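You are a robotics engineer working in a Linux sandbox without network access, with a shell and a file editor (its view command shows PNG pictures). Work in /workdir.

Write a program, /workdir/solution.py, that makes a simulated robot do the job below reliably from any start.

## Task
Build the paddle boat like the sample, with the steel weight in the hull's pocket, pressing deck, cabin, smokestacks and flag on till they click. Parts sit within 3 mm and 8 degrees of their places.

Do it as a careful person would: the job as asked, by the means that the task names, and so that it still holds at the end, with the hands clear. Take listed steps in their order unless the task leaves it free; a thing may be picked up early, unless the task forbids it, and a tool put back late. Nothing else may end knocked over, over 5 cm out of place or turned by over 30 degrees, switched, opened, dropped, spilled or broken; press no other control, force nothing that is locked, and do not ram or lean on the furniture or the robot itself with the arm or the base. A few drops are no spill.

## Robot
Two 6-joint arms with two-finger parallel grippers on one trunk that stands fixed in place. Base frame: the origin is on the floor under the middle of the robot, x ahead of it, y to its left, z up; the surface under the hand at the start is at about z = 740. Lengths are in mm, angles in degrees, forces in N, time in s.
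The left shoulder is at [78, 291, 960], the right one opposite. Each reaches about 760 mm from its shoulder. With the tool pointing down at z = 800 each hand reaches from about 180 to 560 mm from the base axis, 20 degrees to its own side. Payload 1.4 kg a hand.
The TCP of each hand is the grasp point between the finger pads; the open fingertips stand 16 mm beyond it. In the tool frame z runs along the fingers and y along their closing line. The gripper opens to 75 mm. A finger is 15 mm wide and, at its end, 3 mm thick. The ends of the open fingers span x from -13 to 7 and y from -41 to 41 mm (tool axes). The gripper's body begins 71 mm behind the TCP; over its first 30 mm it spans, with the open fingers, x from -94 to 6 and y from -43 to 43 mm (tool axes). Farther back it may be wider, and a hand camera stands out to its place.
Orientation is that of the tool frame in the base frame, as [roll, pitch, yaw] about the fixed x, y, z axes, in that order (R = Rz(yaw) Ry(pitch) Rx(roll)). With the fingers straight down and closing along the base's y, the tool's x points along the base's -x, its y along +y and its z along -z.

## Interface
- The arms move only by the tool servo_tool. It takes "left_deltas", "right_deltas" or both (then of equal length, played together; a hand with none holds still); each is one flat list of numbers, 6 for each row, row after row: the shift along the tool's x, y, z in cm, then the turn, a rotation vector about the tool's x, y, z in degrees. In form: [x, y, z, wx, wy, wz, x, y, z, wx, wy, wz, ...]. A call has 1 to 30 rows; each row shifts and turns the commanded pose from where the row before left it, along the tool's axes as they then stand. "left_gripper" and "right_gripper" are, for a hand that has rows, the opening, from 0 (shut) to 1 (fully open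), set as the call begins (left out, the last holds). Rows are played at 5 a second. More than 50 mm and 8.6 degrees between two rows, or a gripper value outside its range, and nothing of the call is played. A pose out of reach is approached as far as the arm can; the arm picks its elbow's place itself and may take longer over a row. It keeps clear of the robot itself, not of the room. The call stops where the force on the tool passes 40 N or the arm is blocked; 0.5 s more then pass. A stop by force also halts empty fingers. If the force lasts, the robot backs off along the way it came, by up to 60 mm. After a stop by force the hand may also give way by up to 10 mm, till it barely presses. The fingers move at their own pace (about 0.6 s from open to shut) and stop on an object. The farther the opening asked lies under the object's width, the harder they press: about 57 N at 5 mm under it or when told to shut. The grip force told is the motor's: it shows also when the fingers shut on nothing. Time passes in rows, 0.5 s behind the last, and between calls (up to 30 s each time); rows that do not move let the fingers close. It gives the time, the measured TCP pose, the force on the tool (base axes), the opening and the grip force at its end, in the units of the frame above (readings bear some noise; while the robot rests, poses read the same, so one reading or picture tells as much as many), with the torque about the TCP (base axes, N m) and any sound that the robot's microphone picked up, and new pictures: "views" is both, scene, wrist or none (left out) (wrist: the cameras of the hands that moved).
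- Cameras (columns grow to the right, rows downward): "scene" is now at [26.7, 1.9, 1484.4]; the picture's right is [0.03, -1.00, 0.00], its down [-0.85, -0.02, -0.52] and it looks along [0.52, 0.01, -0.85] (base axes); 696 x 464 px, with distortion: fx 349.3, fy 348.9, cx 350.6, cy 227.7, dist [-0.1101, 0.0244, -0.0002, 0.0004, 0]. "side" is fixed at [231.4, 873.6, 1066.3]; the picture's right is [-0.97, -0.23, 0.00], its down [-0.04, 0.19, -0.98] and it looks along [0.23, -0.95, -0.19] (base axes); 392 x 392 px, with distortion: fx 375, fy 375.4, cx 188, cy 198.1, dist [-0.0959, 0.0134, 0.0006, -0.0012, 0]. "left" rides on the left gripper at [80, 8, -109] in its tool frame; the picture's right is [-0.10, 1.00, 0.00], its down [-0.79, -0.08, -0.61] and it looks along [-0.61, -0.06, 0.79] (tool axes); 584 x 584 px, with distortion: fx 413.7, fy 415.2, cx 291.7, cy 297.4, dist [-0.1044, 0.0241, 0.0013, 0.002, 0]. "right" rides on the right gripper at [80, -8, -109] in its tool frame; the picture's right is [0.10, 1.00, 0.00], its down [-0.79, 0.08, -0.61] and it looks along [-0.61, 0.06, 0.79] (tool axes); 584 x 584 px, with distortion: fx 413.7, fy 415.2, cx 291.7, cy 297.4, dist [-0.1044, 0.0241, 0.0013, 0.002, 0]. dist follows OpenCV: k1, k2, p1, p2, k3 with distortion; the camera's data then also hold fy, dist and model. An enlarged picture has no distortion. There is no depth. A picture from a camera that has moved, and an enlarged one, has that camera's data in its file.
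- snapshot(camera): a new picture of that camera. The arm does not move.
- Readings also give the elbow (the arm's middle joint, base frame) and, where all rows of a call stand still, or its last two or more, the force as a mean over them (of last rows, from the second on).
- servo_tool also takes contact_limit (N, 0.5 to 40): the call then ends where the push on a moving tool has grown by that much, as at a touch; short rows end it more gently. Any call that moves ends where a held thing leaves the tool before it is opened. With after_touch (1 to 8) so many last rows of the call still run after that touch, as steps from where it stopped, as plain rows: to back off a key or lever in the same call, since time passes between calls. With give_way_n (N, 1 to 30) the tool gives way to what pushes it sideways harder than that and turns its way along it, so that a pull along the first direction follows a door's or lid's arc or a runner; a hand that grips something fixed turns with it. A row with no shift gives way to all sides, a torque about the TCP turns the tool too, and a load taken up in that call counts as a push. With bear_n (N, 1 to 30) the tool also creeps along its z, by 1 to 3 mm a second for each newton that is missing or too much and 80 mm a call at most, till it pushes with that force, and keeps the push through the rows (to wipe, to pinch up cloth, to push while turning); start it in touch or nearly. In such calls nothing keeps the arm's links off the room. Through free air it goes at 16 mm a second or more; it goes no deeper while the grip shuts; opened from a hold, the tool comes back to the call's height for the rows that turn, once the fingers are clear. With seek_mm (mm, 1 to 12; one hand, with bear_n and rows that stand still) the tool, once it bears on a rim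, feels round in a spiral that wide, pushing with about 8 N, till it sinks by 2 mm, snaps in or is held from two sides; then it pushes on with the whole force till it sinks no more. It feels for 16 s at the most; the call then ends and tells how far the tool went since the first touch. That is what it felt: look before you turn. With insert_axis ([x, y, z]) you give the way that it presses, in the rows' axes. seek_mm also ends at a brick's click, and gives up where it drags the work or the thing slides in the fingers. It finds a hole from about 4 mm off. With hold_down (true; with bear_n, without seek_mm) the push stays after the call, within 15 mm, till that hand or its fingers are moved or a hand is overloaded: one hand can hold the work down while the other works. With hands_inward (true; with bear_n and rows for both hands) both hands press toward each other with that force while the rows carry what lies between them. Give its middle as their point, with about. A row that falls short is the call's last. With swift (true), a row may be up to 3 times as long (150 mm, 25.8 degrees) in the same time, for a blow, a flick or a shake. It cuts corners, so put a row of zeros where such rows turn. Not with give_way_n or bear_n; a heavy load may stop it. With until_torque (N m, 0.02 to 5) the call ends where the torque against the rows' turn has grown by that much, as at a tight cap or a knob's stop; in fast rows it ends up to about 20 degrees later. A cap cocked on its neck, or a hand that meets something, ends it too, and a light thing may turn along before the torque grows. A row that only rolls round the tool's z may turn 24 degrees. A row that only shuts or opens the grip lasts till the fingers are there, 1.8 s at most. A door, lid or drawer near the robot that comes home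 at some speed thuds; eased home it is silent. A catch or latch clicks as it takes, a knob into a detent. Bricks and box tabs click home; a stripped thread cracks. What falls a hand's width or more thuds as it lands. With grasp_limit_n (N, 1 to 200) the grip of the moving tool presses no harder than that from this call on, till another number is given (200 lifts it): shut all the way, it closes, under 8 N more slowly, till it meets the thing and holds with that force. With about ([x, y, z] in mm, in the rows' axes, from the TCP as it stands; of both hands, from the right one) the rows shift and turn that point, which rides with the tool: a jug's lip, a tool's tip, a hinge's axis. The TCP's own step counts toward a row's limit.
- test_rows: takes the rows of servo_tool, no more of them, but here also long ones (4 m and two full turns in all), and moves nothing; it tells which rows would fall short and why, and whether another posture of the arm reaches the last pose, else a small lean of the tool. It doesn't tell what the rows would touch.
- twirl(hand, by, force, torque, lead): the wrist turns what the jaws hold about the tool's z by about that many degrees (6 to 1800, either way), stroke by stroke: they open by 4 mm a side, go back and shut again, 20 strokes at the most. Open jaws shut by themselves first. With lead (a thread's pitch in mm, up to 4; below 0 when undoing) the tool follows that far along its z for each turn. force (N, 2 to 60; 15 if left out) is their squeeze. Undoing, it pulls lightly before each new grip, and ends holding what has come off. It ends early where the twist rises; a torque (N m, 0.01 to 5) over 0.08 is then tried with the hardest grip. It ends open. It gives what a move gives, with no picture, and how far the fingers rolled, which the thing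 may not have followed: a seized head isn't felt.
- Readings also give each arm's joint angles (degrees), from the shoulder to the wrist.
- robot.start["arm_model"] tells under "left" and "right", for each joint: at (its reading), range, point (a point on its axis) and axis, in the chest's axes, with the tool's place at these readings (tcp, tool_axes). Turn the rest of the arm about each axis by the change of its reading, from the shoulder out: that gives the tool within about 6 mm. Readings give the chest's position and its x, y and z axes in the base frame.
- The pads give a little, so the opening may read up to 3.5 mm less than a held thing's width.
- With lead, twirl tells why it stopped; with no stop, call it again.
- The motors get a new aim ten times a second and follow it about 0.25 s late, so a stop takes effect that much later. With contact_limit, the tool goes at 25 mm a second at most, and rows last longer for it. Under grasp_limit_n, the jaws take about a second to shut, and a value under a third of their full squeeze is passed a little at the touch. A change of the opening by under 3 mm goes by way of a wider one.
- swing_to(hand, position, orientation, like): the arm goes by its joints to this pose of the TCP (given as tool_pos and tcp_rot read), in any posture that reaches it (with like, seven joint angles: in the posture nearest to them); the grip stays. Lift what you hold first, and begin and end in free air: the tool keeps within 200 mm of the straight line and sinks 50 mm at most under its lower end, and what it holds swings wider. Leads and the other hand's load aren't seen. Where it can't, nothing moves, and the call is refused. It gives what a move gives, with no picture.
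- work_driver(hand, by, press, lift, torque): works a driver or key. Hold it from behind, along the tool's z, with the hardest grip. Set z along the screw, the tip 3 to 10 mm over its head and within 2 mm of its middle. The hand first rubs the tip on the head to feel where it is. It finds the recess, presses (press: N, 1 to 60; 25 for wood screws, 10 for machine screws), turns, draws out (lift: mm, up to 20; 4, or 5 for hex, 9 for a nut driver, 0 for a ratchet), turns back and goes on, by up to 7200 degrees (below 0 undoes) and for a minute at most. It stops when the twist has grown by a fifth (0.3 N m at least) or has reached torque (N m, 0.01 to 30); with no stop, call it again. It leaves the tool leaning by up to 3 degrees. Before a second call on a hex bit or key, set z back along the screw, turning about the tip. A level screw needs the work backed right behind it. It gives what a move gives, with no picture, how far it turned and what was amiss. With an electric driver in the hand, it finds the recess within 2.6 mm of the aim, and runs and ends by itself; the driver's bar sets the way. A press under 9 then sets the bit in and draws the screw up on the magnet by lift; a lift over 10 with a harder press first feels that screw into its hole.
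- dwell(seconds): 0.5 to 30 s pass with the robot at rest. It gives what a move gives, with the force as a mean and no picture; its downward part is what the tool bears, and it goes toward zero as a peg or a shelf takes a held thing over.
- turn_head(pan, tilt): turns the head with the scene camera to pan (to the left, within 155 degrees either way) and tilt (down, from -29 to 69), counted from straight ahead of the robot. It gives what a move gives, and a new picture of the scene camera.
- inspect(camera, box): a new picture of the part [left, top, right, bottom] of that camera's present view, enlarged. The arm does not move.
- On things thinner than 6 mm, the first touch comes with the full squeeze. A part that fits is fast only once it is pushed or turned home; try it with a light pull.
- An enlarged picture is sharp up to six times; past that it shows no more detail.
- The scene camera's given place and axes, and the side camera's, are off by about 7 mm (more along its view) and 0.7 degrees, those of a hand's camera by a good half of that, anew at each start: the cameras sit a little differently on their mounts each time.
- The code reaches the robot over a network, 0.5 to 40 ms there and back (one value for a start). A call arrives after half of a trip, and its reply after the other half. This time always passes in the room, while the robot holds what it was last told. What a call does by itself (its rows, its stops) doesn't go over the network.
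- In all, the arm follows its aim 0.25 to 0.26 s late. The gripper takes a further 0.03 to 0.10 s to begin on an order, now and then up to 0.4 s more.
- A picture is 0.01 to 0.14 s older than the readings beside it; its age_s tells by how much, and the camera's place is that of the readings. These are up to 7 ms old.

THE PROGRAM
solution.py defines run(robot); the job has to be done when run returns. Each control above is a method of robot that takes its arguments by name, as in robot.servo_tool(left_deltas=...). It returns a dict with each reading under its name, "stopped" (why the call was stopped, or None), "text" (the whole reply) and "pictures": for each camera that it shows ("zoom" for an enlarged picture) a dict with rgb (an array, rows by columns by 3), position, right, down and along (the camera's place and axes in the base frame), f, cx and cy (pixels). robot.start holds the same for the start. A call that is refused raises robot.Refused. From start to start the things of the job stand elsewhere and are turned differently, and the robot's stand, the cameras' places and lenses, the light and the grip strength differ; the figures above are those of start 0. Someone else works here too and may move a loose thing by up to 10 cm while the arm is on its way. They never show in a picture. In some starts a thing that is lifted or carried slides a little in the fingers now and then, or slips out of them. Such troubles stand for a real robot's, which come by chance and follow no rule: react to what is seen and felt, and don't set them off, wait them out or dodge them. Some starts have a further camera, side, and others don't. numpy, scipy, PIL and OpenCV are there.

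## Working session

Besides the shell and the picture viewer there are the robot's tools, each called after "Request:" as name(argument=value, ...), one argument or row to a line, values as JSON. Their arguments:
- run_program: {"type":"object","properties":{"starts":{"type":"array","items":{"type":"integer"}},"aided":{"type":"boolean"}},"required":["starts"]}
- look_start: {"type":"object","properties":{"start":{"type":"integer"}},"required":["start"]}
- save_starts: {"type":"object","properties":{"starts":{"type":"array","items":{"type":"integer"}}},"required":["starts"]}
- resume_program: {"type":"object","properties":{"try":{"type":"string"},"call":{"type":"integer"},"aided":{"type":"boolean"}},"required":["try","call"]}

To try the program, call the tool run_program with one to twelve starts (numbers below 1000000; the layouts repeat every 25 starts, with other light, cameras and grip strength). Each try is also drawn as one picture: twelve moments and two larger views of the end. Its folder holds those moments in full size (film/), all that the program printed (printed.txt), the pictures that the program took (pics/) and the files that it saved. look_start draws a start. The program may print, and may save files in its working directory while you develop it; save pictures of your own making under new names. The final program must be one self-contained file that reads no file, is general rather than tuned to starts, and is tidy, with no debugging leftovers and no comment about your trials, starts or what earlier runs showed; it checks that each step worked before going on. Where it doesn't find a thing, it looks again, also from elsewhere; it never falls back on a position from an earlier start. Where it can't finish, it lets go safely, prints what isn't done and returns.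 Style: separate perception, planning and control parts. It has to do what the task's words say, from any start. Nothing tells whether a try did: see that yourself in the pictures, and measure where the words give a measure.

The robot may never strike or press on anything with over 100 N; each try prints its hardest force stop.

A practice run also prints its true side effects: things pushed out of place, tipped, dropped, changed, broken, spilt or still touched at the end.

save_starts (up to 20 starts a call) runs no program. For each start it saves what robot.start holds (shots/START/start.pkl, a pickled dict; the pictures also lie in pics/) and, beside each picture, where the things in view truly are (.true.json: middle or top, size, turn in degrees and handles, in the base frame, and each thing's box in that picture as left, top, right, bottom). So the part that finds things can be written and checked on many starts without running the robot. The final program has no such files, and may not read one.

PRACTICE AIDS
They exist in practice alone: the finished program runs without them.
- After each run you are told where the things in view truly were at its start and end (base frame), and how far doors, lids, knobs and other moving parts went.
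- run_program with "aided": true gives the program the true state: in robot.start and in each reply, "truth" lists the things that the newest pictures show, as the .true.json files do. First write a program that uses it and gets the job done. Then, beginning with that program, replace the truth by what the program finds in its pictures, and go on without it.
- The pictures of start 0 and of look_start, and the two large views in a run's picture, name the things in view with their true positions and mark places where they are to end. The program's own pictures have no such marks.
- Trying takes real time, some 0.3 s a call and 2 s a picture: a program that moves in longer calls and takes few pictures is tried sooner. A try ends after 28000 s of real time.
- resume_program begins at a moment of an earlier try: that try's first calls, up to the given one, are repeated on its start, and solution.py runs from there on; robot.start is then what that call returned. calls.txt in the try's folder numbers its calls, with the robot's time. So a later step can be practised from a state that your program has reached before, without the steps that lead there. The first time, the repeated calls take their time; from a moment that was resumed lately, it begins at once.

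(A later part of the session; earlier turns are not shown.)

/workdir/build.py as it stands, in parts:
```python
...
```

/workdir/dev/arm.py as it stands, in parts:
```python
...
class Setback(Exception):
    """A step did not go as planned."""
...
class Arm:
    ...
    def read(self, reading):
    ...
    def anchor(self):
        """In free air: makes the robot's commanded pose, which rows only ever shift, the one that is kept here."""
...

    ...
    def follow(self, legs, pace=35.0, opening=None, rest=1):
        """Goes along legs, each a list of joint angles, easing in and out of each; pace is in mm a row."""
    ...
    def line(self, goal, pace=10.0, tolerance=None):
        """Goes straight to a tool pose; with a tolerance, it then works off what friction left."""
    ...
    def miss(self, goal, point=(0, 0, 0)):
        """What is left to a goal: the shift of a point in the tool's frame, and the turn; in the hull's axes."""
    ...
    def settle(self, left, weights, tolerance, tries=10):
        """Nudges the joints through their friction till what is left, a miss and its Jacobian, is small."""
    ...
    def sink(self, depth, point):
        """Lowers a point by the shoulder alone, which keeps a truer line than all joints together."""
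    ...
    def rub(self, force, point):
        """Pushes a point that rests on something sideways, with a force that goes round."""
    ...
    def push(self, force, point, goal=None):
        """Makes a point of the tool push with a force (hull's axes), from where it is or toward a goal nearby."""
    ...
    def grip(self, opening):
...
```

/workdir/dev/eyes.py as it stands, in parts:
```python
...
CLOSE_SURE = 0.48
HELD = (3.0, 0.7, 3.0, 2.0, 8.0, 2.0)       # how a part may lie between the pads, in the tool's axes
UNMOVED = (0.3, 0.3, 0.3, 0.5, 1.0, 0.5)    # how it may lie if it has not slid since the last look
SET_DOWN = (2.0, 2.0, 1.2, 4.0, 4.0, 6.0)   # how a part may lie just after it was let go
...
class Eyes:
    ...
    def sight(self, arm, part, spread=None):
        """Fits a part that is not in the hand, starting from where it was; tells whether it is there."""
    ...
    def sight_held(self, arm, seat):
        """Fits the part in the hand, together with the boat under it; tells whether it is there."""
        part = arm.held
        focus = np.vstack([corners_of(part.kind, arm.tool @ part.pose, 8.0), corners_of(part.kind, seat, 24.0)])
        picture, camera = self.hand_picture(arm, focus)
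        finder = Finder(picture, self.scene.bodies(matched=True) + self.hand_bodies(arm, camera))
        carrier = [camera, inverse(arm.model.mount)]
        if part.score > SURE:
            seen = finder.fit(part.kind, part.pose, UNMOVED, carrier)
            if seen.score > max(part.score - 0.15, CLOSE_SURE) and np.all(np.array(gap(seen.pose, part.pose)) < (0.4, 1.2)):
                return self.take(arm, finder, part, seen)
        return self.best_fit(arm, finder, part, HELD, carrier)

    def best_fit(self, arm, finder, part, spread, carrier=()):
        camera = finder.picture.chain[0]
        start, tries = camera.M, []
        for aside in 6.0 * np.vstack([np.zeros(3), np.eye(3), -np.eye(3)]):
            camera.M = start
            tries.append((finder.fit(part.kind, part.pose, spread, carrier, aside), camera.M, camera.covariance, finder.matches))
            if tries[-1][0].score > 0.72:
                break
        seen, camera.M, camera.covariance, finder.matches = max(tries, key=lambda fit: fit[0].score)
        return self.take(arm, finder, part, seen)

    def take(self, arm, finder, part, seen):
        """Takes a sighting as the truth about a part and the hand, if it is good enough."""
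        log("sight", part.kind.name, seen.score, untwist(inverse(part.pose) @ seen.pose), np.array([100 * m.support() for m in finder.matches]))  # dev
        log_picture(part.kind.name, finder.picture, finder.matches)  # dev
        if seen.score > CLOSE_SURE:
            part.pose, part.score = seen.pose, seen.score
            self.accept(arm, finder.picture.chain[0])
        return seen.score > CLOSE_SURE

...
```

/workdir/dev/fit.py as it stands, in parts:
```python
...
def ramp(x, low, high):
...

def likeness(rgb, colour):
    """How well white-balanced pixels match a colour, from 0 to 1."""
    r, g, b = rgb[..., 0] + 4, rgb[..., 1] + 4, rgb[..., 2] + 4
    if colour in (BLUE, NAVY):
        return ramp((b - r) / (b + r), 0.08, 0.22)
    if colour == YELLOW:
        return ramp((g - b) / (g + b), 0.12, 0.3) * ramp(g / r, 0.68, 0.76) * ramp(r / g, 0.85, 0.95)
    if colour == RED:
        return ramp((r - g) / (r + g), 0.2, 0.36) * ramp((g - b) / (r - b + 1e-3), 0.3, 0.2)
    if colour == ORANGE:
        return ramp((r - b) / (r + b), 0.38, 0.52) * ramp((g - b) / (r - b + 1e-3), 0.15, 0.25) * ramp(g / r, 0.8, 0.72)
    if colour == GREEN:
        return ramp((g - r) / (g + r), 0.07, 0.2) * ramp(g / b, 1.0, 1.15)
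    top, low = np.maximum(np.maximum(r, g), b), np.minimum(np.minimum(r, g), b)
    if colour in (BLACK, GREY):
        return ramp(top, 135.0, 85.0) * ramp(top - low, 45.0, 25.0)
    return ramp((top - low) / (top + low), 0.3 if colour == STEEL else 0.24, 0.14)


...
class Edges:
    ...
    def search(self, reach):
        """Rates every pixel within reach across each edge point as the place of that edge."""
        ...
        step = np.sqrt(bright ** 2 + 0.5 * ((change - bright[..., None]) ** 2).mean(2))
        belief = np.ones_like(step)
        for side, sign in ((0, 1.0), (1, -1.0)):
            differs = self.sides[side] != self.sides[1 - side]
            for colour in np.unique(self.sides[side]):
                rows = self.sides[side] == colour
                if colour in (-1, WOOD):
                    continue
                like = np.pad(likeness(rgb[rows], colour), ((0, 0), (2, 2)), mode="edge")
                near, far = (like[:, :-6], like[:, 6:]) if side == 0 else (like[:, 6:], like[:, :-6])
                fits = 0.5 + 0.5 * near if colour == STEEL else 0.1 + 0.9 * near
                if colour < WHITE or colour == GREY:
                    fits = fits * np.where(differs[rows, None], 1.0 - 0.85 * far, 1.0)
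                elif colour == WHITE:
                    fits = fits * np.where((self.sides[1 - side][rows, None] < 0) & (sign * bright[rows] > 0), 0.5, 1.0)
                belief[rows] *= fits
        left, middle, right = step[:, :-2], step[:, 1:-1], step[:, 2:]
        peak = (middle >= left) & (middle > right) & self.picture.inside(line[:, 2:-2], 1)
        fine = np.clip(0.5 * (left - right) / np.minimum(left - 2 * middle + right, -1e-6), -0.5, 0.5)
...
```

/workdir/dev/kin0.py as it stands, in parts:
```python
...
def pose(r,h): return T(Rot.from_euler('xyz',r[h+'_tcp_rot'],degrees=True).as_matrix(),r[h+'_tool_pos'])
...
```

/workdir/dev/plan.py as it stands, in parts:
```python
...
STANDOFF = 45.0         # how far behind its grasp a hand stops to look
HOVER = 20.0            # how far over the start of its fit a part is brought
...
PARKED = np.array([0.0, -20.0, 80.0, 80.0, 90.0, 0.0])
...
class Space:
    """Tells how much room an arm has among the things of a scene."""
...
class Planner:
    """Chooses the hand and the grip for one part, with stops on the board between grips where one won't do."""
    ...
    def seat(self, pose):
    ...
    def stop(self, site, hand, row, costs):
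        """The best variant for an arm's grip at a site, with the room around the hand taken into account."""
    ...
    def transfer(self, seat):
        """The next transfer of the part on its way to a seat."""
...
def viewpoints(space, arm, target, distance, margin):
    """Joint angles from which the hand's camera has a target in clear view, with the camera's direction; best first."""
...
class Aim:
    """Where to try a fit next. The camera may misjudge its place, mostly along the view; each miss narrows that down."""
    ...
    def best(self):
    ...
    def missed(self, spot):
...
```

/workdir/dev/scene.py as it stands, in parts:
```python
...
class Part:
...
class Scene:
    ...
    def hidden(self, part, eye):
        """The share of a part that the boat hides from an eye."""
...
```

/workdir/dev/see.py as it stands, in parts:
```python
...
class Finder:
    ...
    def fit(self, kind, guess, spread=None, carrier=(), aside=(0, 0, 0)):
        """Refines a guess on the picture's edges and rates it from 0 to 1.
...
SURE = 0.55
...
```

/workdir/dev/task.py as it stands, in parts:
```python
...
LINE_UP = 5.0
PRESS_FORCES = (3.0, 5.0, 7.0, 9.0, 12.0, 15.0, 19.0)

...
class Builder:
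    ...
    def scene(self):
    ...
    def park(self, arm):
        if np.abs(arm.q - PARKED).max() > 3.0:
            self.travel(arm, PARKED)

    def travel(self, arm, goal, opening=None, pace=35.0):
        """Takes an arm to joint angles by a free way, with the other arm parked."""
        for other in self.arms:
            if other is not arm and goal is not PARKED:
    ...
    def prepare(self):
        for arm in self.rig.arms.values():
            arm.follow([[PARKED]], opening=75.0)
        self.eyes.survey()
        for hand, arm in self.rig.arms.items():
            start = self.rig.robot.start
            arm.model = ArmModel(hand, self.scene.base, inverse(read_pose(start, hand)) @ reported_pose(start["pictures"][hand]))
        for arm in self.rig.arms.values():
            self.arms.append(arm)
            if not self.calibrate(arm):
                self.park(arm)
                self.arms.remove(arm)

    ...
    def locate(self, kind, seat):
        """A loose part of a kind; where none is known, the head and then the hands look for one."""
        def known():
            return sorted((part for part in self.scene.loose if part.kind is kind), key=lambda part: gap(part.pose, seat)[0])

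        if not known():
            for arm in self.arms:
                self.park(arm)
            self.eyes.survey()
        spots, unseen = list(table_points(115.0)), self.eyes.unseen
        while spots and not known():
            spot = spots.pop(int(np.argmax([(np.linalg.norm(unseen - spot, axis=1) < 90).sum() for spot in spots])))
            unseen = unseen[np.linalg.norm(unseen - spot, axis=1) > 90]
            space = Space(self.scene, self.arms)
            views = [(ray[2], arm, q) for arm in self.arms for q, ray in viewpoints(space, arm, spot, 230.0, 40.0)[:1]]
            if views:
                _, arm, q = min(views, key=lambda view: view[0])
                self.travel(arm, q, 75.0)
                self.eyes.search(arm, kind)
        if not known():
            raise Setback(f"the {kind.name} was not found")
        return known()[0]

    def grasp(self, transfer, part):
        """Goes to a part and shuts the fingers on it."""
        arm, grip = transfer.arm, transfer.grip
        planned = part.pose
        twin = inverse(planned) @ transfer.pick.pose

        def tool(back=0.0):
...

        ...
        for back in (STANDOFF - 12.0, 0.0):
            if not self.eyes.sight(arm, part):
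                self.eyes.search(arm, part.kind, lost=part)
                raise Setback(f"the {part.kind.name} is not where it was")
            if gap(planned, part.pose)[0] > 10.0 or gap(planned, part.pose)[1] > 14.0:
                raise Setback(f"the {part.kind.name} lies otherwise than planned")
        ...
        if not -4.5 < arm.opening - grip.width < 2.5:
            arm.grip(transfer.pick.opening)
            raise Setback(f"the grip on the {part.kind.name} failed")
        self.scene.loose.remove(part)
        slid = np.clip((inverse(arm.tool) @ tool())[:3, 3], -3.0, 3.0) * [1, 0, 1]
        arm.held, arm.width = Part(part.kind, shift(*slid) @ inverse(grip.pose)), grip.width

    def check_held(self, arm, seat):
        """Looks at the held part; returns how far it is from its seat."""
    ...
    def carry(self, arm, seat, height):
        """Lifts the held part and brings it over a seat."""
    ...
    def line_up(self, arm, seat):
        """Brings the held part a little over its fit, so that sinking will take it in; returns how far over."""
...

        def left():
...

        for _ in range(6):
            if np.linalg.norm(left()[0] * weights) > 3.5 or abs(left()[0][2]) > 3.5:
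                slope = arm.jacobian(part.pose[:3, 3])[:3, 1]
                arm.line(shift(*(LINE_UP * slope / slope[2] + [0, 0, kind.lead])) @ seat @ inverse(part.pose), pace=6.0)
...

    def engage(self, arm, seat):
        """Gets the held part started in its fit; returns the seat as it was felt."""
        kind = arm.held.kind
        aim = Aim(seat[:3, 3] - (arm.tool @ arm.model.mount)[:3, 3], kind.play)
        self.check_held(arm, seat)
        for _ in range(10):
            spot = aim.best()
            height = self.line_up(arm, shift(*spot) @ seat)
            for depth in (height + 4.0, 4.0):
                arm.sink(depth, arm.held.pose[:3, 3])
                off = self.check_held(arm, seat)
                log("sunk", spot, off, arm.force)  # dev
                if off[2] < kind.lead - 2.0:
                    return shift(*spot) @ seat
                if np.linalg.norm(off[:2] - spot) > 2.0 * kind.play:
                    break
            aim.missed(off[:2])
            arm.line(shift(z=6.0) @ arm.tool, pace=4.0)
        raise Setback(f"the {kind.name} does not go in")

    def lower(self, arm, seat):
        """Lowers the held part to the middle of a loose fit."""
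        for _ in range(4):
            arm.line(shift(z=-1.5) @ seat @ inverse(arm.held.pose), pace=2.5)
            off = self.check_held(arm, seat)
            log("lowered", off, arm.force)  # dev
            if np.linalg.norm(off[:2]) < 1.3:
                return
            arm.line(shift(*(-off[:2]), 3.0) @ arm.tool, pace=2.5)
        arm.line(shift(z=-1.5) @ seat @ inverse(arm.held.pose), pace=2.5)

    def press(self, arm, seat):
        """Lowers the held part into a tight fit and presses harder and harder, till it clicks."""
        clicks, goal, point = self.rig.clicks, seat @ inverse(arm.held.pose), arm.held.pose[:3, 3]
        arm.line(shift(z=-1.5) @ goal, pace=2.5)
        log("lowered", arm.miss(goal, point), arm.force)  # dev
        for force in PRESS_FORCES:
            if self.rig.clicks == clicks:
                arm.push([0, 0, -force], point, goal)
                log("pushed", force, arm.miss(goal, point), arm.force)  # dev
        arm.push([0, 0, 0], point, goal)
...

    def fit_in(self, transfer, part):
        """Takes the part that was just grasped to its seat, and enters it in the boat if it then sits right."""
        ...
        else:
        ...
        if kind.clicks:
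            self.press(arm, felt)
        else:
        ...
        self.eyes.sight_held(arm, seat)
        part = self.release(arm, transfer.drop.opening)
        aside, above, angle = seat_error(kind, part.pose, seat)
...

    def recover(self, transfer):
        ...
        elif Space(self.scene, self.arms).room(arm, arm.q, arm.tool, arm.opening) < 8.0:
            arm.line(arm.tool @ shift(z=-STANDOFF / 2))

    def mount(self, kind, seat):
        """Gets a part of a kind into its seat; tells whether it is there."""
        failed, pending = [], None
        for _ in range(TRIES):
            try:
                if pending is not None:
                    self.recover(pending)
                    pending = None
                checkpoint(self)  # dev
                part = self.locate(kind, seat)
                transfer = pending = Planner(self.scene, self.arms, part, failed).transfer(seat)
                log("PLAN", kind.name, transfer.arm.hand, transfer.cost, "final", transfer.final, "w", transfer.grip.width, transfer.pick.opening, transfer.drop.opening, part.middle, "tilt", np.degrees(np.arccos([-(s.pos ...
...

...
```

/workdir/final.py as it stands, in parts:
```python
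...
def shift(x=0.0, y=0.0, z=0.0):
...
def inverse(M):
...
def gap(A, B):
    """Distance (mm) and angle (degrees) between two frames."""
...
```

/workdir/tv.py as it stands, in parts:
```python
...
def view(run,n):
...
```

View /workdir/v/a.png

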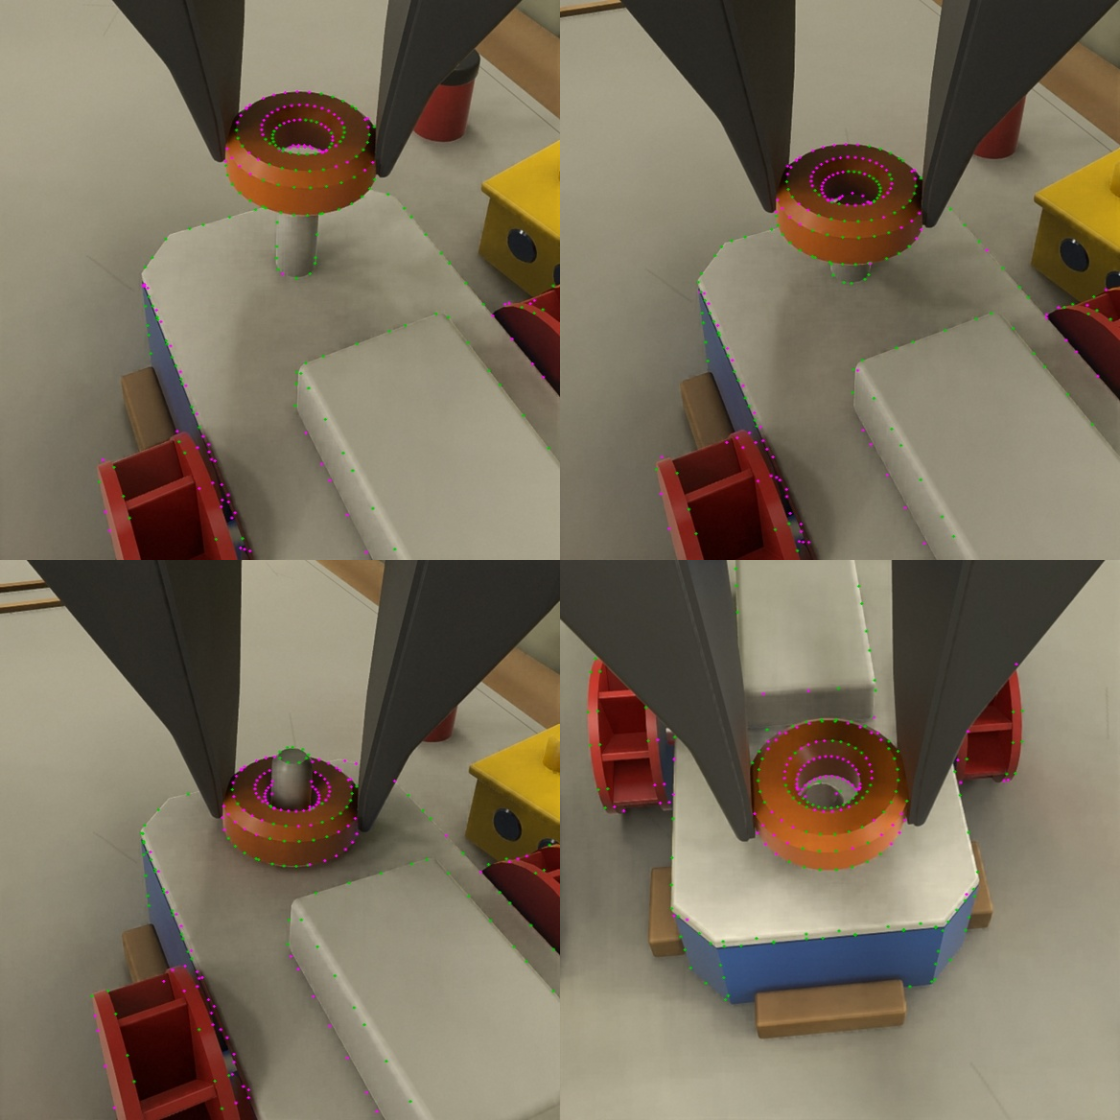

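```bash
cd /workdir && cat > ed.py <<'EOF'
def sub(path, a, b):
    path='/workdir/dev/'+path
    s=open(path).read()
    assert s.count(a)==1,(path,a,s.count(a))
    open(path,'w').write(s.replace(a,b))
def between(path, a, b, new):
    """replace from the start of a up to the start of b"""
    path='/workdir/dev/'+path
    s=open(path).read()
    assert s.count(a)==1,(path,a,s.count(a))
    i=s.index(a); j=s.index(b,i+1) if b else len(s)
    open(path,'w').write(s[:i]+new+s[j:])
EOF
python - <<'EOF'
from ed import *
sub('fit.py','''def likeness(rgb, colour):
    """How well white-balanced pixels match a colour, from 0 to 1."""''','''def likeness(rgb, colour, shade=0.0):
    """How well white-balanced pixels match a colour, from 0 to 1; shade is how much duller orange may look."""''')
sub('fit.py',"ramp((r - b) / (r + b), 0.38, 0.52) * ramp((g - b) / (r - b + 1e-3), 0.15, 0.25) * ramp(g / r, 0.8, 0.72)",
 "ramp((r - b) / (r + b) + shade, 0.38, 0.52) * ramp((g - b) / (r - b + 1e-3), 0.15, 0.25) * ramp(g / r, 0.8, 0.72)")
sub('fit.py','''                like = np.pad(likeness(rgb[rows], colour), ((0, 0), (2, 2)), mode="edge")
                near, far = (like[:, :-6], like[:, 6:]) if side == 0 else (like[:, 6:], like[:, :-6])
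''','''                padded = np.pad(rgb[rows], ((0, 0), (2, 2), (0, 0)), mode="edge")
                near, far = (padded[:, :-6], padded[:, 6:])[::int(sign)]
                near, far = likeness(near, colour, 0.2), likeness(far, colour)
''')
between('eyes.py','''        if part.score > SURE:
            seen = finder.fit''','    def best_fit','''        if part.score:
            seen = finder.fit(part.kind, part.pose, UNMOVED, carrier)
            if seen.score > part.score - 0.15 and np.all(np.array(gap(seen.pose, part.pose)) < (0.4, 1.2)):
                return self.take(arm, finder, part, seen, min(CLOSE_SURE, max(0.33, part.score - 0.15)))
        return self.best_fit(arm, finder, part, HELD, carrier)

''')
sub('eyes.py','def take(self, arm, finder, part, seen):','def take(self, arm, finder, part, seen, least=CLOSE_SURE):')
sub('eyes.py','''        if seen.score > CLOSE_SURE:
            part.pose''','''        if seen.score > least:
            part.pose''')
sub('eyes.py','return seen.score > CLOSE_SURE','return seen.score > least')

T='task.py'
sub(T,'''PRESS_FORCES =''','''RUB_FORCES = (0.8, 1.4, 2.2)
PRESS_FORCES =''')
sub(T,'''            self.travel(arm, PARKED)

''','''            self.travel(arm, PARKED)
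        if arm.adrift:
            arm.anchor()

''')
sub(T,'''            arm.follow([[PARKED]], opening=75.0)
''','''            arm.follow([[PARKED]], opening=75.0)
            arm.anchor()
''')
between(T,'''            space = Space(self.scene, self.arms)
            views = [(ray[2]''','    def grasp','''            self.look_at(spot, kind)
        if not known():
            raise Setback(f"the {kind.name} was not found")
        return known()[0]

    def look_at(self, spot, kind, lost=None):
        """Looks for a part around a spot with the hand that has the steepest view of it."""
        space = Space(self.scene, self.arms)
        views = [(ray[2], arm, q) for arm in self.arms for q, ray in viewpoints(space, arm, spot, 230.0, 40.0)[:1]]
        if views:
            _, arm, q = min(views, key=lambda view: view[0])
            self.travel(arm, q, 75.0)
            self.eyes.search(arm, kind, lost)

''')
sub(T,'''            if not self.eyes.sight(arm, part):
                self.eyes.search(arm, part.kind, lost=part)
                raise Setback(f"the {part.kind.name} is not where it was")
''','''            if not self.eyes.sight(arm, part) and self.scene.hidden(part, arm.eye) < 0.5:
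                self.eyes.search(arm, part.kind, lost=part)
                raise Setback(f"the {part.kind.name} is not where it was")
''')
sub(T,'''            arm.grip(transfer.pick.opening)
            raise''','''            arm.grip(transfer.pick.opening)
            arm.line(tool(STANDOFF), pace=8.0)
            self.eyes.search(arm, part.kind, lost=part)
            raise''')
sub(T,'''            if np.linalg.norm(left()[0] * weights) > 3.5 or abs(left()[0][2]) > 3.5:
''','''            if max(np.linalg.norm(left()[0] * weights), abs(left()[0][2]), 1.8 * np.linalg.norm(left()[0][3:5])) > 3.5:
''')
between(T,'    def engage(','    def fit_in(','''    def engage(self, arm, seat):
        """Gets the held part started in its fit; returns the seat as it was felt."""
        kind, clicks = arm.held.kind, self.rig.clicks
        aim = Aim(seat[:3, 3] - arm.eye, kind.play)
        self.check_held(arm, seat)
        for _ in range(8):
            spot = aim.best()
            arm.sink(self.line_up(arm, shift(*spot) @ seat) + 4.0, arm.held.pose[:3, 3])
            for force in RUB_FORCES + (None,):
                if self.rig.clicks > clicks:
                    return shift(*spot) @ seat
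                off = self.check_held(arm, seat)
                log("sunk", force, spot, off, arm.force)  # dev
                if off[2] < kind.lead - 2.0:
                    return shift(*spot) @ seat
                if force is None or np.linalg.norm(off[:2] - spot) > 3.0:
                    break
                aim.missed(off[:2])
                arm.sink(1.5, arm.held.pose[:3, 3])
                arm.rub(force, arm.held.pose[:3, 3])
            arm.line(shift(z=6.0) @ arm.tool, pace=4.0)
        raise Setback(f"the {kind.name} does not go in")

    def lower(self, arm, seat):
        """Lowers the held part to the middle of a loose fit."""
        point = arm.held.pose[:3, 3]
        arm.line(shift(z=-1.5) @ seat @ inverse(arm.held.pose), pace=2.5)
        for _ in range(3):
            off = self.check_held(arm, seat)
            log("lowered", off, arm.force)  # dev
            if np.linalg.norm(off[:2]) > 1.7:
                arm.line(shift(z=3.0) @ arm.tool, pace=2.5)
                arm.settle(lambda: arm.aim(seat @ inverse(arm.held.pose), point, 2.0), (1, 1, 0.2, 0.3, 0.3, 0.3), 0.8, 5)
            elif off[2] < 1.2:
                return
            arm.sink(4.0, point)

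    def press(self, arm, seat, clicks):
        """Lowers the held part into a tight fit and presses harder and harder, till more clicks have been heard."""
        goal, point = seat @ inverse(arm.held.pose), arm.held.pose[:3, 3]
        arm.line(shift(z=-1.5) @ goal, pace=2.5)
        log("lowered", arm.miss(goal, point), arm.force)  # dev
        for force in PRESS_FORCES:
            if self.rig.clicks == clicks:
                arm.push([0, 0, -force], point, goal)
                log("pushed", force, arm.miss(goal, point), arm.force)  # dev
            if self.rig.clicks == clicks and force > 6.0:
                arm.rub(2.0, point)
        arm.push([0, 0, 0], point, goal)

    def release(self, arm, stop):
        """Lets go, backs off and looks how the part lies."""
        part = Part(arm.held.kind, arm.tool @ arm.held.pose @ inverse(stop.pose) @ stop.rest)
        arm.held = None
        self.scene.loose.append(part)
        arm.grip(stop.opening)
        arm.line(arm.tool @ shift(z=-STANDOFF), pace=8.0)
        if not self.eyes.sight(arm, part, SET_DOWN) and self.scene.hidden(part, arm.eye) < 0.5:
            self.eyes.search(arm, part.kind, lost=part)
            raise Setback(f"the {part.kind.name} did not stay where it was put")
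        return part

    def put_down(self, arm, stop):
        self.carry(arm, stop.pose, HOVER)
        self.eyes.sight_held(arm, stop.pose)
        arm.line(shift(z=-1.5) @ stop.pose @ inverse(arm.held.pose), pace=4.0)
        self.release(arm, stop)

''')
sub(T,"            self.press(arm, felt)","            self.press(arm, felt, clicks)")
sub(T,"part = self.release(arm, transfer.drop.opening)","part = self.release(arm, transfer.drop)")
sub(T,'''            arm.line(arm.tool @ shift(z=-STANDOFF / 2))

''','''            arm.line(arm.tool @ shift(z=-STANDOFF / 2))
        if arm.adrift:
            self.park(arm)

    def plan(self, part, seat, failed):
        """The part's next transfer; where there is none, the part is looked at more closely."""
        try:
            return Planner(self.scene, self.arms, part, failed).transfer(seat)
        except Setback:
            self.look_at(part.middle, part.kind, lost=part)
            raise

''')
sub(T,"transfer = pending = Planner(self.scene, self.arms, part, failed).transfer(seat)","transfer = pending = self.plan(part, seat, failed)")
EOF
python build.py && python -c "import final" && python t8.py 2>&1 | tail -12
```

```text
Traceback (most recent call last):
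  File "/workdir/t8.py", line 29, in <module>
    cv2.imwrite('v/a.png',ims[-1])
                          ~~~^^^^
IndexError: list index out of range
```

```bash
cd /workdir && cat t8.py; cat dev/truth.py; ls runs/008_start26 | head
```

```text
exec(open('/workdir/dev/tools0.py').read())
from see import *
import truth,glob,time,re
TR={}
for l in open('all_truth.txt'):
    if l.startswith('=='): L=int(l.split()[1]);TR[L]=[]
    else:
        m=re.match(r'\s*(.*?) (\[.*?\]) (\[.*?\]) (\S+) (\S+)',l);TR[L].append((m[1],np.array(eval(m[2])),float(m[4]),float(m[5])))
import os;DBG=os.environ.get('DBG','');ims=[]
for f in sys.argv[1:]:
    s=int(f.split('start')[1]);t0=time.time()
    log=pickle.load(open(f+'/log.pkl','rb'));snap=[r for n,k,r in log if n=='turn_head'][0]['pictures']['scene']
    p=Picture(snap,white=whiteness(snap['rgb']));H=Finder(p,[],BOARD_HEIGHT).find(EMPTY_HULL)
    Z=zooms(f+'/log.pkl');d=mosaic([z['pic'] for z in Z]);T=truth.hull(s)
    pic,base,sup=place_head(d,inverse(H[0].pose),HULL);print(s,'hull %.2f %.2f'%(H[0].score,sup),untwist(base@T),'%.1fs'%(time.time()-t0))
    sc=Scene(base);F=Finder(pic,sc.bodies()+[sc.robot_body({h:read_q(Z[0]['r'],h) for h in HANDS})]);out=[]
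    for kind,n in((CABIN,1),(AXLE,1),(STACK,2),(RING,1),(FLAG,1),(DECK,1),(WEIGHT,1)):
        t0=time.time()
        if kind.name in DBG:
            for g in (F.colour_guesses(kind) if kind.spot else F.edge_guesses(kind)):
                q=F.fit(kind,g);print('      ',apply(T,q.middle),'%.0f %.0f  %.2f'%(heading(g),np.degrees(np.arccos(q.pose[2,2])),q.score),F.overlap(kind,[g,q.pose]) if kind.spot else '')
        fs=F.find(kind,n);sc.loose+=fs
        for part in fs:
            c=apply(T,part.middle);t=min([t for t in TR[s%25] if kind.name in t[0]],key=lambda t:np.linalg.norm(t[1]-c))
            out.append('%s %.2f e%s y%.0f t%.0f/%.0f %.1fs'%(kind.name[-5:],part.score,(c-t[1]).round(0).astype(int),wrap(heading(T@part.pose)-t[2],360/kind.folds if kind.folds else 1),np.degrees(np.arccos(part.pose[2,2])),t[3],time.time()-t0))
        if len(fs)<n: out.append('MISS '+kind.name)
    print('   ',' | '.join(out))
    B=sc.bodies();im=draw(pic,[Edges(pic,b,B) for b in B if len(b.shape.points)]);im[outlines(pic,F.known[2:4])]//=2;im[outlines(pic,F.known[2:4]),2]+=60;ims.append(im)
cv2.imwrite('v/a.png',ims[-1])
import json,glob,numpy as np
from geom import *
HULLS={1:(525,-94),3:(475,-94),5:(475,-44),19:(575,56),22:(625,106)}
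def things(s):
    T={}
    for f in glob.glob(f'/workdir/shots/{s}/pics/*.true.json'):
        for t in json.load(open(f))['things']: T[(t['name'],tuple(t['centre']))]=t
    return list(T.values())
def hull(s):
    s%=25
    for t in things(s):
        if t['name']=='blue hull': return frame(None,np.array(t['centre'])-[0,0,14])@turn(2,t['yaw'])
    for t in things(s):
        if t['name']=='sample boat': return frame(None,np.array(t['centre'])+[-70,249,-41])@turn(2,-90)
        if t['name']=='yellow hopper': return frame(None,np.array(t['centre'])+[35,-442,-21])@turn(2,-90)
def this_start():
    import os,re
    return int(re.search(r'start(\d+)',os.getcwd()).group(1))
calls.txt
film
film.png
log.pkl
pics
printed.txt
solution.py
```

```bash
cd /workdir && python t8.py runs/008_start* 2>&1 | sed -e 's/ [0-9.]*s\b//g' | cut -c1-330
```

```text
26 hull 0.91 0.95 [ 5.22 -0.35  0.02  0.15 -0.04 -0.05]
    cabin 0.82 e[1 1 0] y0 t0/0 |  axle 0.84 e[-1  0  0] y0 t0/170 | stack 0.88 e[0 0 0] y0 t0/0 | stack 0.87 e[ 0 -1  0] y0 t0/0 |  ring 0.88 e[0 1 0] y0 t0/0 | flag 0.80 e[0 0 0] y-1 t0/0 | deck 0.94 e[0 0 0] y0 t0/0 | eight 0.98 e[ 0 -1  0] y-0 t26/21
27 hull 0.91 0.87 [-1.99 -9.83  0.07 -0.05  0.06  0.17]
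    cabin 0.81 e[0 1 0] y-0 t0/0 |  axle 0.86 e[-2 -1  0] y179 t10/13 | stack 0.74 e[0 0 0] y-0 t0/0 | MISS smokestack |  ring 0.83 e[0 1 0] y-0 t0/0 | flag 0.82 e[0 0 0] y-1 t0/0 | deck 0.95 e[ 0 -1  0] y0 t1/0 | eight 0.84 e[-4  1  3] y2 t23/21
28 hull 0.92 0.95 [-4.64  1.61 -0.11  0.13  0.06  0.78]
    cabin 0.76 e[0 0 0] y0 t0/0 |  axle 0.97 e[0 0 0] y0 t0/0 | stack 0.88 e[0 0 0] y0 t0/0 | stack 0.84 e[0 1 0] y-0 t0/0 |  ring 0.85 e[0 0 0] y0 t0/0 | flag 0.85 e[-1  0  0] y0 t0/0 | deck 0.90 e[-3  0  3] y-1 t20/22 | eight 1.00 e[-1  0  0] y0 t0/0
38 hull 0.92 0.91 [-8.97 -1.71 -0.54  0.21 -0.    0.65]
    cabin 0.86 e[0 0 0] y-0 t0/0 |  axle 0.93 e[1 0 0] y-0 t0/0 | stack 0.85 e[0 0 0] y-0 t0/0 | MISS smokestack |  ring 0.87 e[0 1 0] y-0 t0/0 | flag 0.84 e[0 1 0] y2 t0/0 | deck 0.89 e[1 0 0] y0 t0/0 | eight 0.98 e[-1 -1  0] y0 t0/0
40 hull 0.92 0.91 [ 5.93  5.44 -0.25  0.16  0.09 -0.17]
    cabin 0.91 e[0 0 0] y0 t1/0 |  axle 0.86 e[-1  0  0] y0 t0/0 | stack 0.86 e[0 0 0] y0 t0/0 | stack 0.84 e[1 1 0] y0 t0/0 |  ring 0.85 e[0 2 0] y-0 t0/0 | flag 0.88 e[-1  0  0] y1 t0/0 | deck 0.94 e[1 0 0] y-1 t0/0 | eight 0.96 e[-1 -1  0] y0 t0/0
41 hull 0.89 0.92 [-1.09  0.97 -0.18  0.06  0.05  0.75]
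    cabin 0.78 e[0 0 0] y-0 t0/0 |  axle 0.77 e[ 0 -1  0] y0 t0/0 | stack 0.89 e[0 1 0] y0 t0/0 | stack 0.88 e[0 0 0] y-0 t0/0 |  ring 0.87 e[ 0 -1  0] y-0 t0/0 | flag 0.85 e[0 0 0] y-0 t0/0 | deck 0.88 e[0 0 0] y-0 t0/0 | eight 1.00 e[-1 -1  0] y-0 t90/90
43 hull 0.93 0.95 [ 3.46  9.9  -0.19  0.19  0.11 -0.15]
    cabin 0.88 e[ 0 -1  0] y-0 t0/0 |  axle 0.91 e[ 0 -1 -1] y180 t9/9 | stack 0.89 e[0 1 0] y0 t0/0 | stack 0.82 e[0 0 0] y0 t0/0 |  ring 0.80 e[0 0 0] y0 t0/0 | flag 0.96 e[-1  1  0] y1 t0/0 | deck 0.89 e[-1  0  0] y-1 t18/19 | eight 1.00 e[ 0 -1  0] y-0 t90/90
44 hull 0.92 0.96 [-10.04  18.43  -0.54   0.29   0.09   0.71]
    cabin 0.86 e[ 0 -1  0] y1 t0/0 |  axle 0.95 e[ 0 -1  0] y-0 t0/0 | stack 0.91 e[0 0 0] y-0 t0/0 | stack 0.89 e[0 0 0] y0 t89/87 |  ring 0.88 e[0 1 0] y0 t0/0 | flag 0.87 e[-1  0  0] y-0 t0/0 | deck 0.95 e[1 0 0] y-0 t0/0 | eight 1.00 e[-1  0  0] y0 t0/0
47 hull 0.93 0.98 [ 0.39 -6.21  0.25  0.26  0.03 -0.3 ]
    cabin 0.85 e[0 0 0] y0 t0/0 |  axle 0.95 e[ 0 -1  0] y-180 t0/0 | stack 0.92 e[-1  1  0] y0 t0/0 | stack 0.87 e[0 0 0] y-0 t0/0 |  ring 0.89 e[-1  0  0] y0 t0/0 | flag 0.85 e[0 0 0] y0 t0/0 | deck 0.87 e[2 1 0] y0 t0/0 | eight 1.00 e[-1 -1  0] y-0 t0/0
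```

Request:
run_program(
  starts=[80,58,79],
)

```text
start 80: the program ran to its end; ended at 417 s after 306 calls; force stops 0; side effects: none; picture: runs/022_start80/film.png
truly, at the start (base frame, mm): steel weight middle [383.0, 78.0, 757.0], turned -111.0 degrees; paddle wheel axle middle [455.0, 319.0, 769.0], turned -118.0 degrees; orange life ring middle [344.0, -87.0, 757.0], turned 146.0 degrees; white deck middle [551.0, 151.0, 764.0], turned 108.0 degrees; yellow cabin middle [571.0, -1.0, 768.0], turned -4.0 degrees; red smokestack middle [373.0, 17.0, 765.0], turned 120.0 degrees; red smokestack middle [456.0, -311.0, 765.0], turned 64.0 degrees; green flag middle [334.0, -210.0, 775.0], turned -174.0 degrees; sample boat middle [545.0, -293.0, 793.0], turned -90.0 degrees; blue hull middle [475.0, -44.0, 766.0], turned -90.0 degrees; boat work board middle [468.0, -50.0, 750.0], turned -90.0 degrees; red pennant middle [370.0, 395.0, 782.0], turned -90.0 degrees; yellow hopper middle [440.0, 398.0, 773.0], turned -90.0 degrees; red pennant middle [370.0, 458.0, 782.0], turned -90.0 degrees; sample mill middle [543.0, 439.0, 878.0], turned -90.0 degrees
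truly, at the end (base frame, mm): steel weight middle [474.0, -26.0, 761.0], turned -90.0 degrees; paddle wheel axle middle [475.0, -25.0, 772.0], turned -90.0 degrees; orange life ring middle [475.0, 14.0, 788.0], turned 147.0 degrees; white deck middle [475.0, -44.0, 788.0], turned -90.0 degrees; yellow cabin middle [475.0, -37.0, 799.0], turned -90.0 degrees; red smokestack middle [475.0, -22.0, 821.0], turned 94.0 degrees; red smokestack middle [475.0, -52.0, 821.0], turned 108.0 degrees; green flag middle [474.0, -96.0, 807.0], turned -91.0 degrees; red pennant middle [370.0, 395.0, 782.0], turned -90.0 degrees; yellow hopper middle [440.0, 398.0, 773.0], turned -90.0 degrees; sample mill middle [543.0, 439.0, 878.0], turned -90.0 degrees; red pennant middle [370.0, 458.0, 782.0], turned -90.0 degrees

start 58: the program ran to its end; ended at 331 s after 254 calls; force stops 0; side effects: none; picture: runs/022_start58/film.png
truly, at the start (base frame, mm): steel weight middle [460.0, 27.0, 757.0], turned -175.0 degrees; paddle wheel axle middle [421.0, 378.0, 770.0], turned -69.0 degrees; orange life ring middle [610.0, 56.0, 757.0], turned 174.0 degrees; white deck middle [457.0, 247.0, 764.0], turned -116.0 degrees; yellow cabin middle [598.0, 153.0, 768.0], turned 80.0 degrees; red smokestack middle [510.0, -206.0, 765.0], turned -130.0 degrees; red smokestack middle [473.0, -52.0, 765.0], turned -45.0 degrees; green flag middle [432.0, -281.0, 775.0], turned -167.0 degrees; blue hull middle [525.0, 56.0, 766.0], turned -90.0 degrees; boat work board middle [518.0, 50.0, 750.0], turned -90.0 degrees; sample boat middle [595.0, -193.0, 793.0], turned -90.0 degrees; red pennant middle [420.0, 495.0, 782.0], turned -90.0 degrees
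truly, at the end (base frame, mm): steel weight middle [525.0, 75.0, 761.0], turned 90.0 degrees; paddle wheel axle middle [524.0, 76.0, 772.0], turned 90.0 degrees; orange life ring middle [526.0, 115.0, 788.0], turned -175.0 degrees; white deck middle [524.0, 56.0, 788.0], turned -90.0 degrees; yellow cabin middle [525.0, 63.0, 799.0], turned 90.0 degrees; red smokestack middle [525.0, 48.0, 821.0], turned -78.0 degrees; red smokestack middle [525.0, 78.0, 821.0], turned -25.0 degrees; green flag middle [524.0, 5.0, 807.0], turned -90.0 degrees
paddle wheel axle: the paddle wheel axle is not where it was

start 79: the program ran to its end; ended at 413 s after 303 calls; force stops 0; side effects: none; picture: runs/022_start79/film.png
truly, at the start (base frame, mm): steel weight middle [464.0, 35.0, 757.0], turned -87.0 degrees; paddle wheel axle middle [481.0, 318.0, 770.0], turned -140.0 degrees; orange life ring middle [648.0, 38.0, 757.0], turned -43.0 degrees; white deck middle [678.0, 233.0, 764.0], turned 105.0 degrees; yellow cabin middle [451.0, 214.0, 768.0], turned 41.0 degrees; red smokestack middle [448.0, -216.0, 765.0], turned 132.0 degrees; red smokestack middle [514.0, -267.0, 765.0], turned -155.0 degrees; green flag middle [496.0, -204.0, 775.0], turned -48.0 degrees; blue hull middle [575.0, 56.0, 766.0], turned -90.0 degrees; boat work board middle [568.0, 50.0, 750.0], turned -90.0 degrees; sample boat middle [645.0, -193.0, 793.0], turned -90.0 degrees
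truly, at the end (base frame, mm): steel weight middle [575.0, 75.0, 761.0], turned -90.0 degrees; paddle wheel axle middle [572.0, 75.0, 772.0], turned -90.0 degrees; orange life ring middle [574.0, 116.0, 788.0], turned -26.0 degrees; white deck middle [574.0, 56.0, 788.0], turned -90.0 degrees; yellow cabin middle [574.0, 63.0, 799.0], turned 90.0 degrees; red smokestack middle [575.0, 78.0, 821.0], turned 160.0 degrees; red smokestack middle [574.0, 48.0, 821.0], turned -93.0 degrees; green flag middle [574.0, 4.0, 807.0], turned -88.0 degrees
flag: the flag does not show in the hand
```

```bash
cd /workdir; ls runs/022_start79 | grep -v -e '^o[0-9]' -e '^v[0-9]' -e '^c[0-9]'; for s in 80 58 79; do echo "== $s"; grep -h -e PLAN -e sunk -e RESULT -e SETBACK -e "lowered" runs/022_start$s/log.txt | cut -c1-110; done | sed -e 's/  */ /g' | awk '{ if ($3=="PLAN") print $1,$3,$4,$5,$6,$7; else if ($3=="lowered") next; else print}' | cut -c1-75
```

```text
calls.txt
film
film.png
log.txt
pics
printed.txt
solution.py
== 80
25 PLAN steel weight right 1.22
 47 76 sunk 0.80 [0. 0.] [ 0.6 -0.4 3.8 -0.4 -0.6 -0.4] [-0.2 0.2 2.6]
 50 81 sunk 1.40 [0. 0.] [ 0.4 0.4 3.8 -0.4 -0.7 -0.4] [0.1 0. 2.8]
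 53 87 sunk 2.20 [0. 0.] [-0.5 1.6 3.8 -0.3 -0.6 -0.4] [-4.7 -2.8 0.8]
 56 92 sunk None [0. 0.] [-2.3 4.8 3.9 0.2 -0.2 -0.4] [-2.3 -1.4 3.6]
 65 100 sunk 0.80 [-0.4 0. ] [-0.2 -0.4 4. -0.4 -0.4 0.1] [-3.1 -1.6 2.4]
 68 106 sunk 1.40 [-0.4 0. ] [-0.4 0.3 3.9 -0.5 -0.4 0.1] [3.2 1.6 3.1]
 71 112 sunk 2.20 [-0.4 0. ] [-0.2 2.9 3.8 0. -0.6 -0. ] [-4.8 -3.4 3.5]
 74 117 sunk None [-0.4 0. ] [-4.2 6.7 4. 0.7 0.2 0.2] [-3.4 -0.4 2.4]
 84 126 sunk 0.80 [-1. -0.2] [-1.1 -0.6 4.1 -0.3 0. 0.1] [-6.2 -4.2 1.2]
 87 131 sunk 1.40 [-1. -0.2] [-1.1 -0.4 4. -0.3 -0.1 -0. ] [-6.4 -3. 2. ]
 90 137 sunk 2.20 [-1. -0.2] [-0.3 -0.5 0.8 -0.9 -1.9 1.1] [-3. -1. 1.2]
101 146 RESULT steel weight [0. 0. 0.2] 1.16 clicked False
101 PLAN paddle wheel axle left
117 170 sunk 0.80 [0. 0.] [-0.3 0.6 23.5 -0.1 0.6 0.1] [-1.3 1.1 1.2]
125 178 RESULT paddle wheel axle [-0.4 -0.3 -0. ] 0.15 clicked False
125 PLAN deck left 1.34 final
139 PLAN deck left 2.09 final
157 229 sunk 0.80 [0. 0.] [-0.5 -0.6 2.3 -0.5 0.2 0. ] [-2.8 1.2 0.2]
165 240 RESULT deck [-0.6 -0.5 0.7] 0.22 clicked True
165 PLAN life ring left 1.26
179 259 sunk 0.80 [0. 0.] [ 0.2 0.3 16.5 -0.1 0.7 -1.4] [-4.2 3. 2. ]
182 265 sunk 1.40 [0. 0.] [-0.9 -1.5 10.1 -0.9 1.2 -1.5] [-1. 2.1 1.7]
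188 270 RESULT life ring [0.7 0.6 0.5] 0.53 clicked False
188 PLAN cabin left 2.97 final
209 295 sunk 0.80 [0. 0.] [ 0.7 0.8 11.3 -0.2 0.1 -0.1] [-4.1 2.1 0.8]
212 301 sunk 1.40 [0. 0.] [ 0.3 -0.5 5. -0.7 0.3 -0.2] [-1.5 0.6 1.3]
219 308 RESULT cabin [ 1.1 -0.2 -0.2] 0.36 clicked True
219 PLAN smokestack right 0.55 final
234 329 sunk 0.80 [0. 0.] [ 0.1 -0.4 6.6 -0.6 -0.5 0.3] [-5.3 -3.5 -0.6]
237 335 sunk 1.40 [0. 0.] [-0.2 -0.4 1.4 -1. -0.7 0.3] [-3.4 -2.3 0.4]
245 342 RESULT smokestack [-0.1 0. -0. ] 0.20 clicked True
245 PLAN smokestack right 0.39 final
269 369 sunk 0.80 [0. 0.] [-0.5 1.1 7.6 -0.4 -0.4 0.1] [-2. -0.9 1. ]
272 375 sunk 1.40 [0. 0.] [ 0.3 -0.5 2. -1. -0.8 0.1] [-2. -0.6 0.8]
280 382 RESULT smokestack [ 0.3 -0.3 0.5] 0.41 clicked True
280 PLAN flag right 0.55 final
299 406 sunk 0.80 [0. 0.] [ 0.1 -0.5 5.8 -0.6 -0.3 0.5] [-3.1 0.1 0.7]
305 412 RESULT flag [-0.7 -0.3 -0.9] 0.96 clicked True
== 58
25 PLAN steel weight left 1.75
 42 76 sunk 0.80 [0. 0.] [-0.6 -0.4 4.2 -0.4 0.5 -0.3] [-13.3 6.6 1.6]
 45 82 sunk 1.40 [0. 0.] [-0.5 0.1 4.1 -0.3 0.7 -0.2] [-2. 1.6 1.9]
 48 87 sunk 2.20 [0. 0.] [-0.7 0.5 4. -0.3 1. -0.2] [ 0.9 -0.5 3.2]
 51 93 sunk None [0. 0.] [-1.3 0.2 4. -0.5 1.3 -0.1] [-1.8 1.4 2.5]
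 75 113 sunk 0.80 [0.4 0. ] [ 0.1 -0.5 0.6 -0.6 0.7 0.1] [-6.9 3.6 1.3]
 81 118 RESULT steel weight [ 0.4 -0.2 0. ] 0.44 clicked False
81 PLAN paddle wheel axle left
 84 124 SETBACK the paddle wheel axle is not where it was
84 PLAN paddle wheel axle left
 99 141 sunk 0.80 [0. 0.] [-0.2 -0.6 21.8 -1.1 0.2 0.1] [-2.6 1.2 1.1]
105 147 RESULT paddle wheel axle [-0.4 -0.8 -0.5] 0.10 clicked False
105 PLAN deck left 1.36 final
120 166 sunk 0.80 [0. 0.] [ 0.2 -0.1 2.5 -0.6 0.4 -0.2] [-6.8 3.3 0.9]
123 171 sunk 1.40 [0. 0.] [ 0. 0.1 1.8 -0.6 0.5 -0.1] [-6.2 3.7 0.6]
131 178 RESULT deck [ 0. 0.2 -0.2] 0.32 clicked True
131 PLAN life ring left 3.95
147 202 sunk 0.80 [0. 0.] [ 0.5 -0.5 16.8 -0.6 -0.5 -0.1] [-0.9 0.4 1.2]
150 207 sunk 1.40 [0. 0.] [-0.5 -1.2 11.8 -0.9 -0.2 0.1] [-1.4 0.1 1.4]
156 213 RESULT life ring [0.5 1. 0.5] 0.07 clicked False
156 PLAN cabin left 2.29 final
173 232 sunk 0.80 [0. 0.] [ 0.6 0. 11. -0.1 0.2 -0.2] [1. 0. 1.9]
176 237 sunk 1.40 [0. 0.] [-0.3 0. 4.4 -0.6 0.6 -0.2] [ 1.5 -0.7 0.8]
185 246 RESULT cabin [-0. 0.7 -0. ] 0.47 clicked True
185 PLAN smokestack left 1.05 final
199 262 sunk 0.80 [0. 0.] [-0.2 -0.4 4.4 -1.1 0.1 0.4] [-3. 1.6 0.8]
205 267 RESULT smokestack [ 0.1 -0.1 0.4] 0.38 clicked True
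205 PLAN smokestack right 2.00 final
220 290 sunk 0.80 [0. 0.] [-0.4 -0.4 6.1 -0.8 -0.1 -0.4] [-6.9 -5.7 0.2]
226 296 RESULT smokestack [ 0.3 -0.1 0.5] 0.69 clicked True
226 PLAN flag right 1.74 final
246 320 sunk 0.80 [0. 0.] [-0.2 -0.3 5.6 -0.7 -0.1 -0.1] [-8.5 -4.6 -0.1]
253 327 RESULT flag [-0.3 -0.1 -0.2] 0.62 clicked True
== 79
25 PLAN steel weight left 4.21
 60 94 sunk 0.80 [0. 0.] [-0.2 0.1 0.7 -1.1 0.4 -0.1] [-9.8 4.2 0. ]
 66 99 RESULT steel weight [0.3 1.2 0. ] 1.13 clicked False
66 PLAN paddle wheel axle left
 81 117 sunk 0.80 [0. 0.] [-0.6 -2.1 23.3 -0.9 0.5 0. ] [0.4 0.2 1.1]
 87 124 RESULT paddle wheel axle [ 0. 0.3 -0.3] 0.26 clicked False
87 PLAN deck left 1.89 final
100 PLAN deck left 4.75 final
139 193 RESULT deck [-0.9 2.3 0.4] 0.64 clicked True
139 PLAN life ring left 6.29
154 218 sunk 0.80 [0. 0.] [-0.6 -0.9 15.9 -0.6 0.3 0.1] [-1.6 1. 3.1]
160 224 RESULT life ring [-0. 1.2 -0.2] 0.27 clicked False
160 PLAN cabin left 2.50 final
176 243 sunk 0.80 [0. 0.] [-0.2 -1.3 11.9 -0.4 -0.1 -0.4] [-1. 0.3 2.3]
179 248 sunk 1.40 [0. 0.] [-0.3 -0. 1.5 -0.4 -0.2 -0.4] [-4.4 2.6 -0.9]
186 255 RESULT cabin [ 0.1 0.8 -0.2] 0.41 clicked True
186 PLAN smokestack left 3.20 final
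202 275 sunk 0.80 [0. 0.] [ 0.1 -0.1 7.5 0. 0.1 0. ] [-0.9 1.2 1.1]
205 281 sunk 1.40 [0. 0.] [0.3 0.5 3.7 0.2 0.1 0. ] [-1.3 0.8 0.5]
212 288 RESULT smokestack [0.4 0.7 0.1] 1.25 clicked True
212 PLAN smokestack right 3.37 final
230 313 sunk 0.80 [0. 0.] [-0.2 -0.3 5.6 -1. -0.4 0. ] [-8.1 -3.6 0.1]
236 319 RESULT smokestack [ 0.4 -0.2 0.6] 1.26 clicked True
236 PLAN flag right 0.34 final
249 PLAN flag right 4.26 final
259 357 SETBACK the flag does not show in the hand
266 PLAN flag right 4.69 final
296 402 sunk 0.80 [0. 0.] [-0.1 -0.3 4.8 -0.9 -0.2 0.1] [4.1 1.7 1.6]
302 409 RESULT flag [ 0.2 -0.1 0.5] 1.71 clicked True
```

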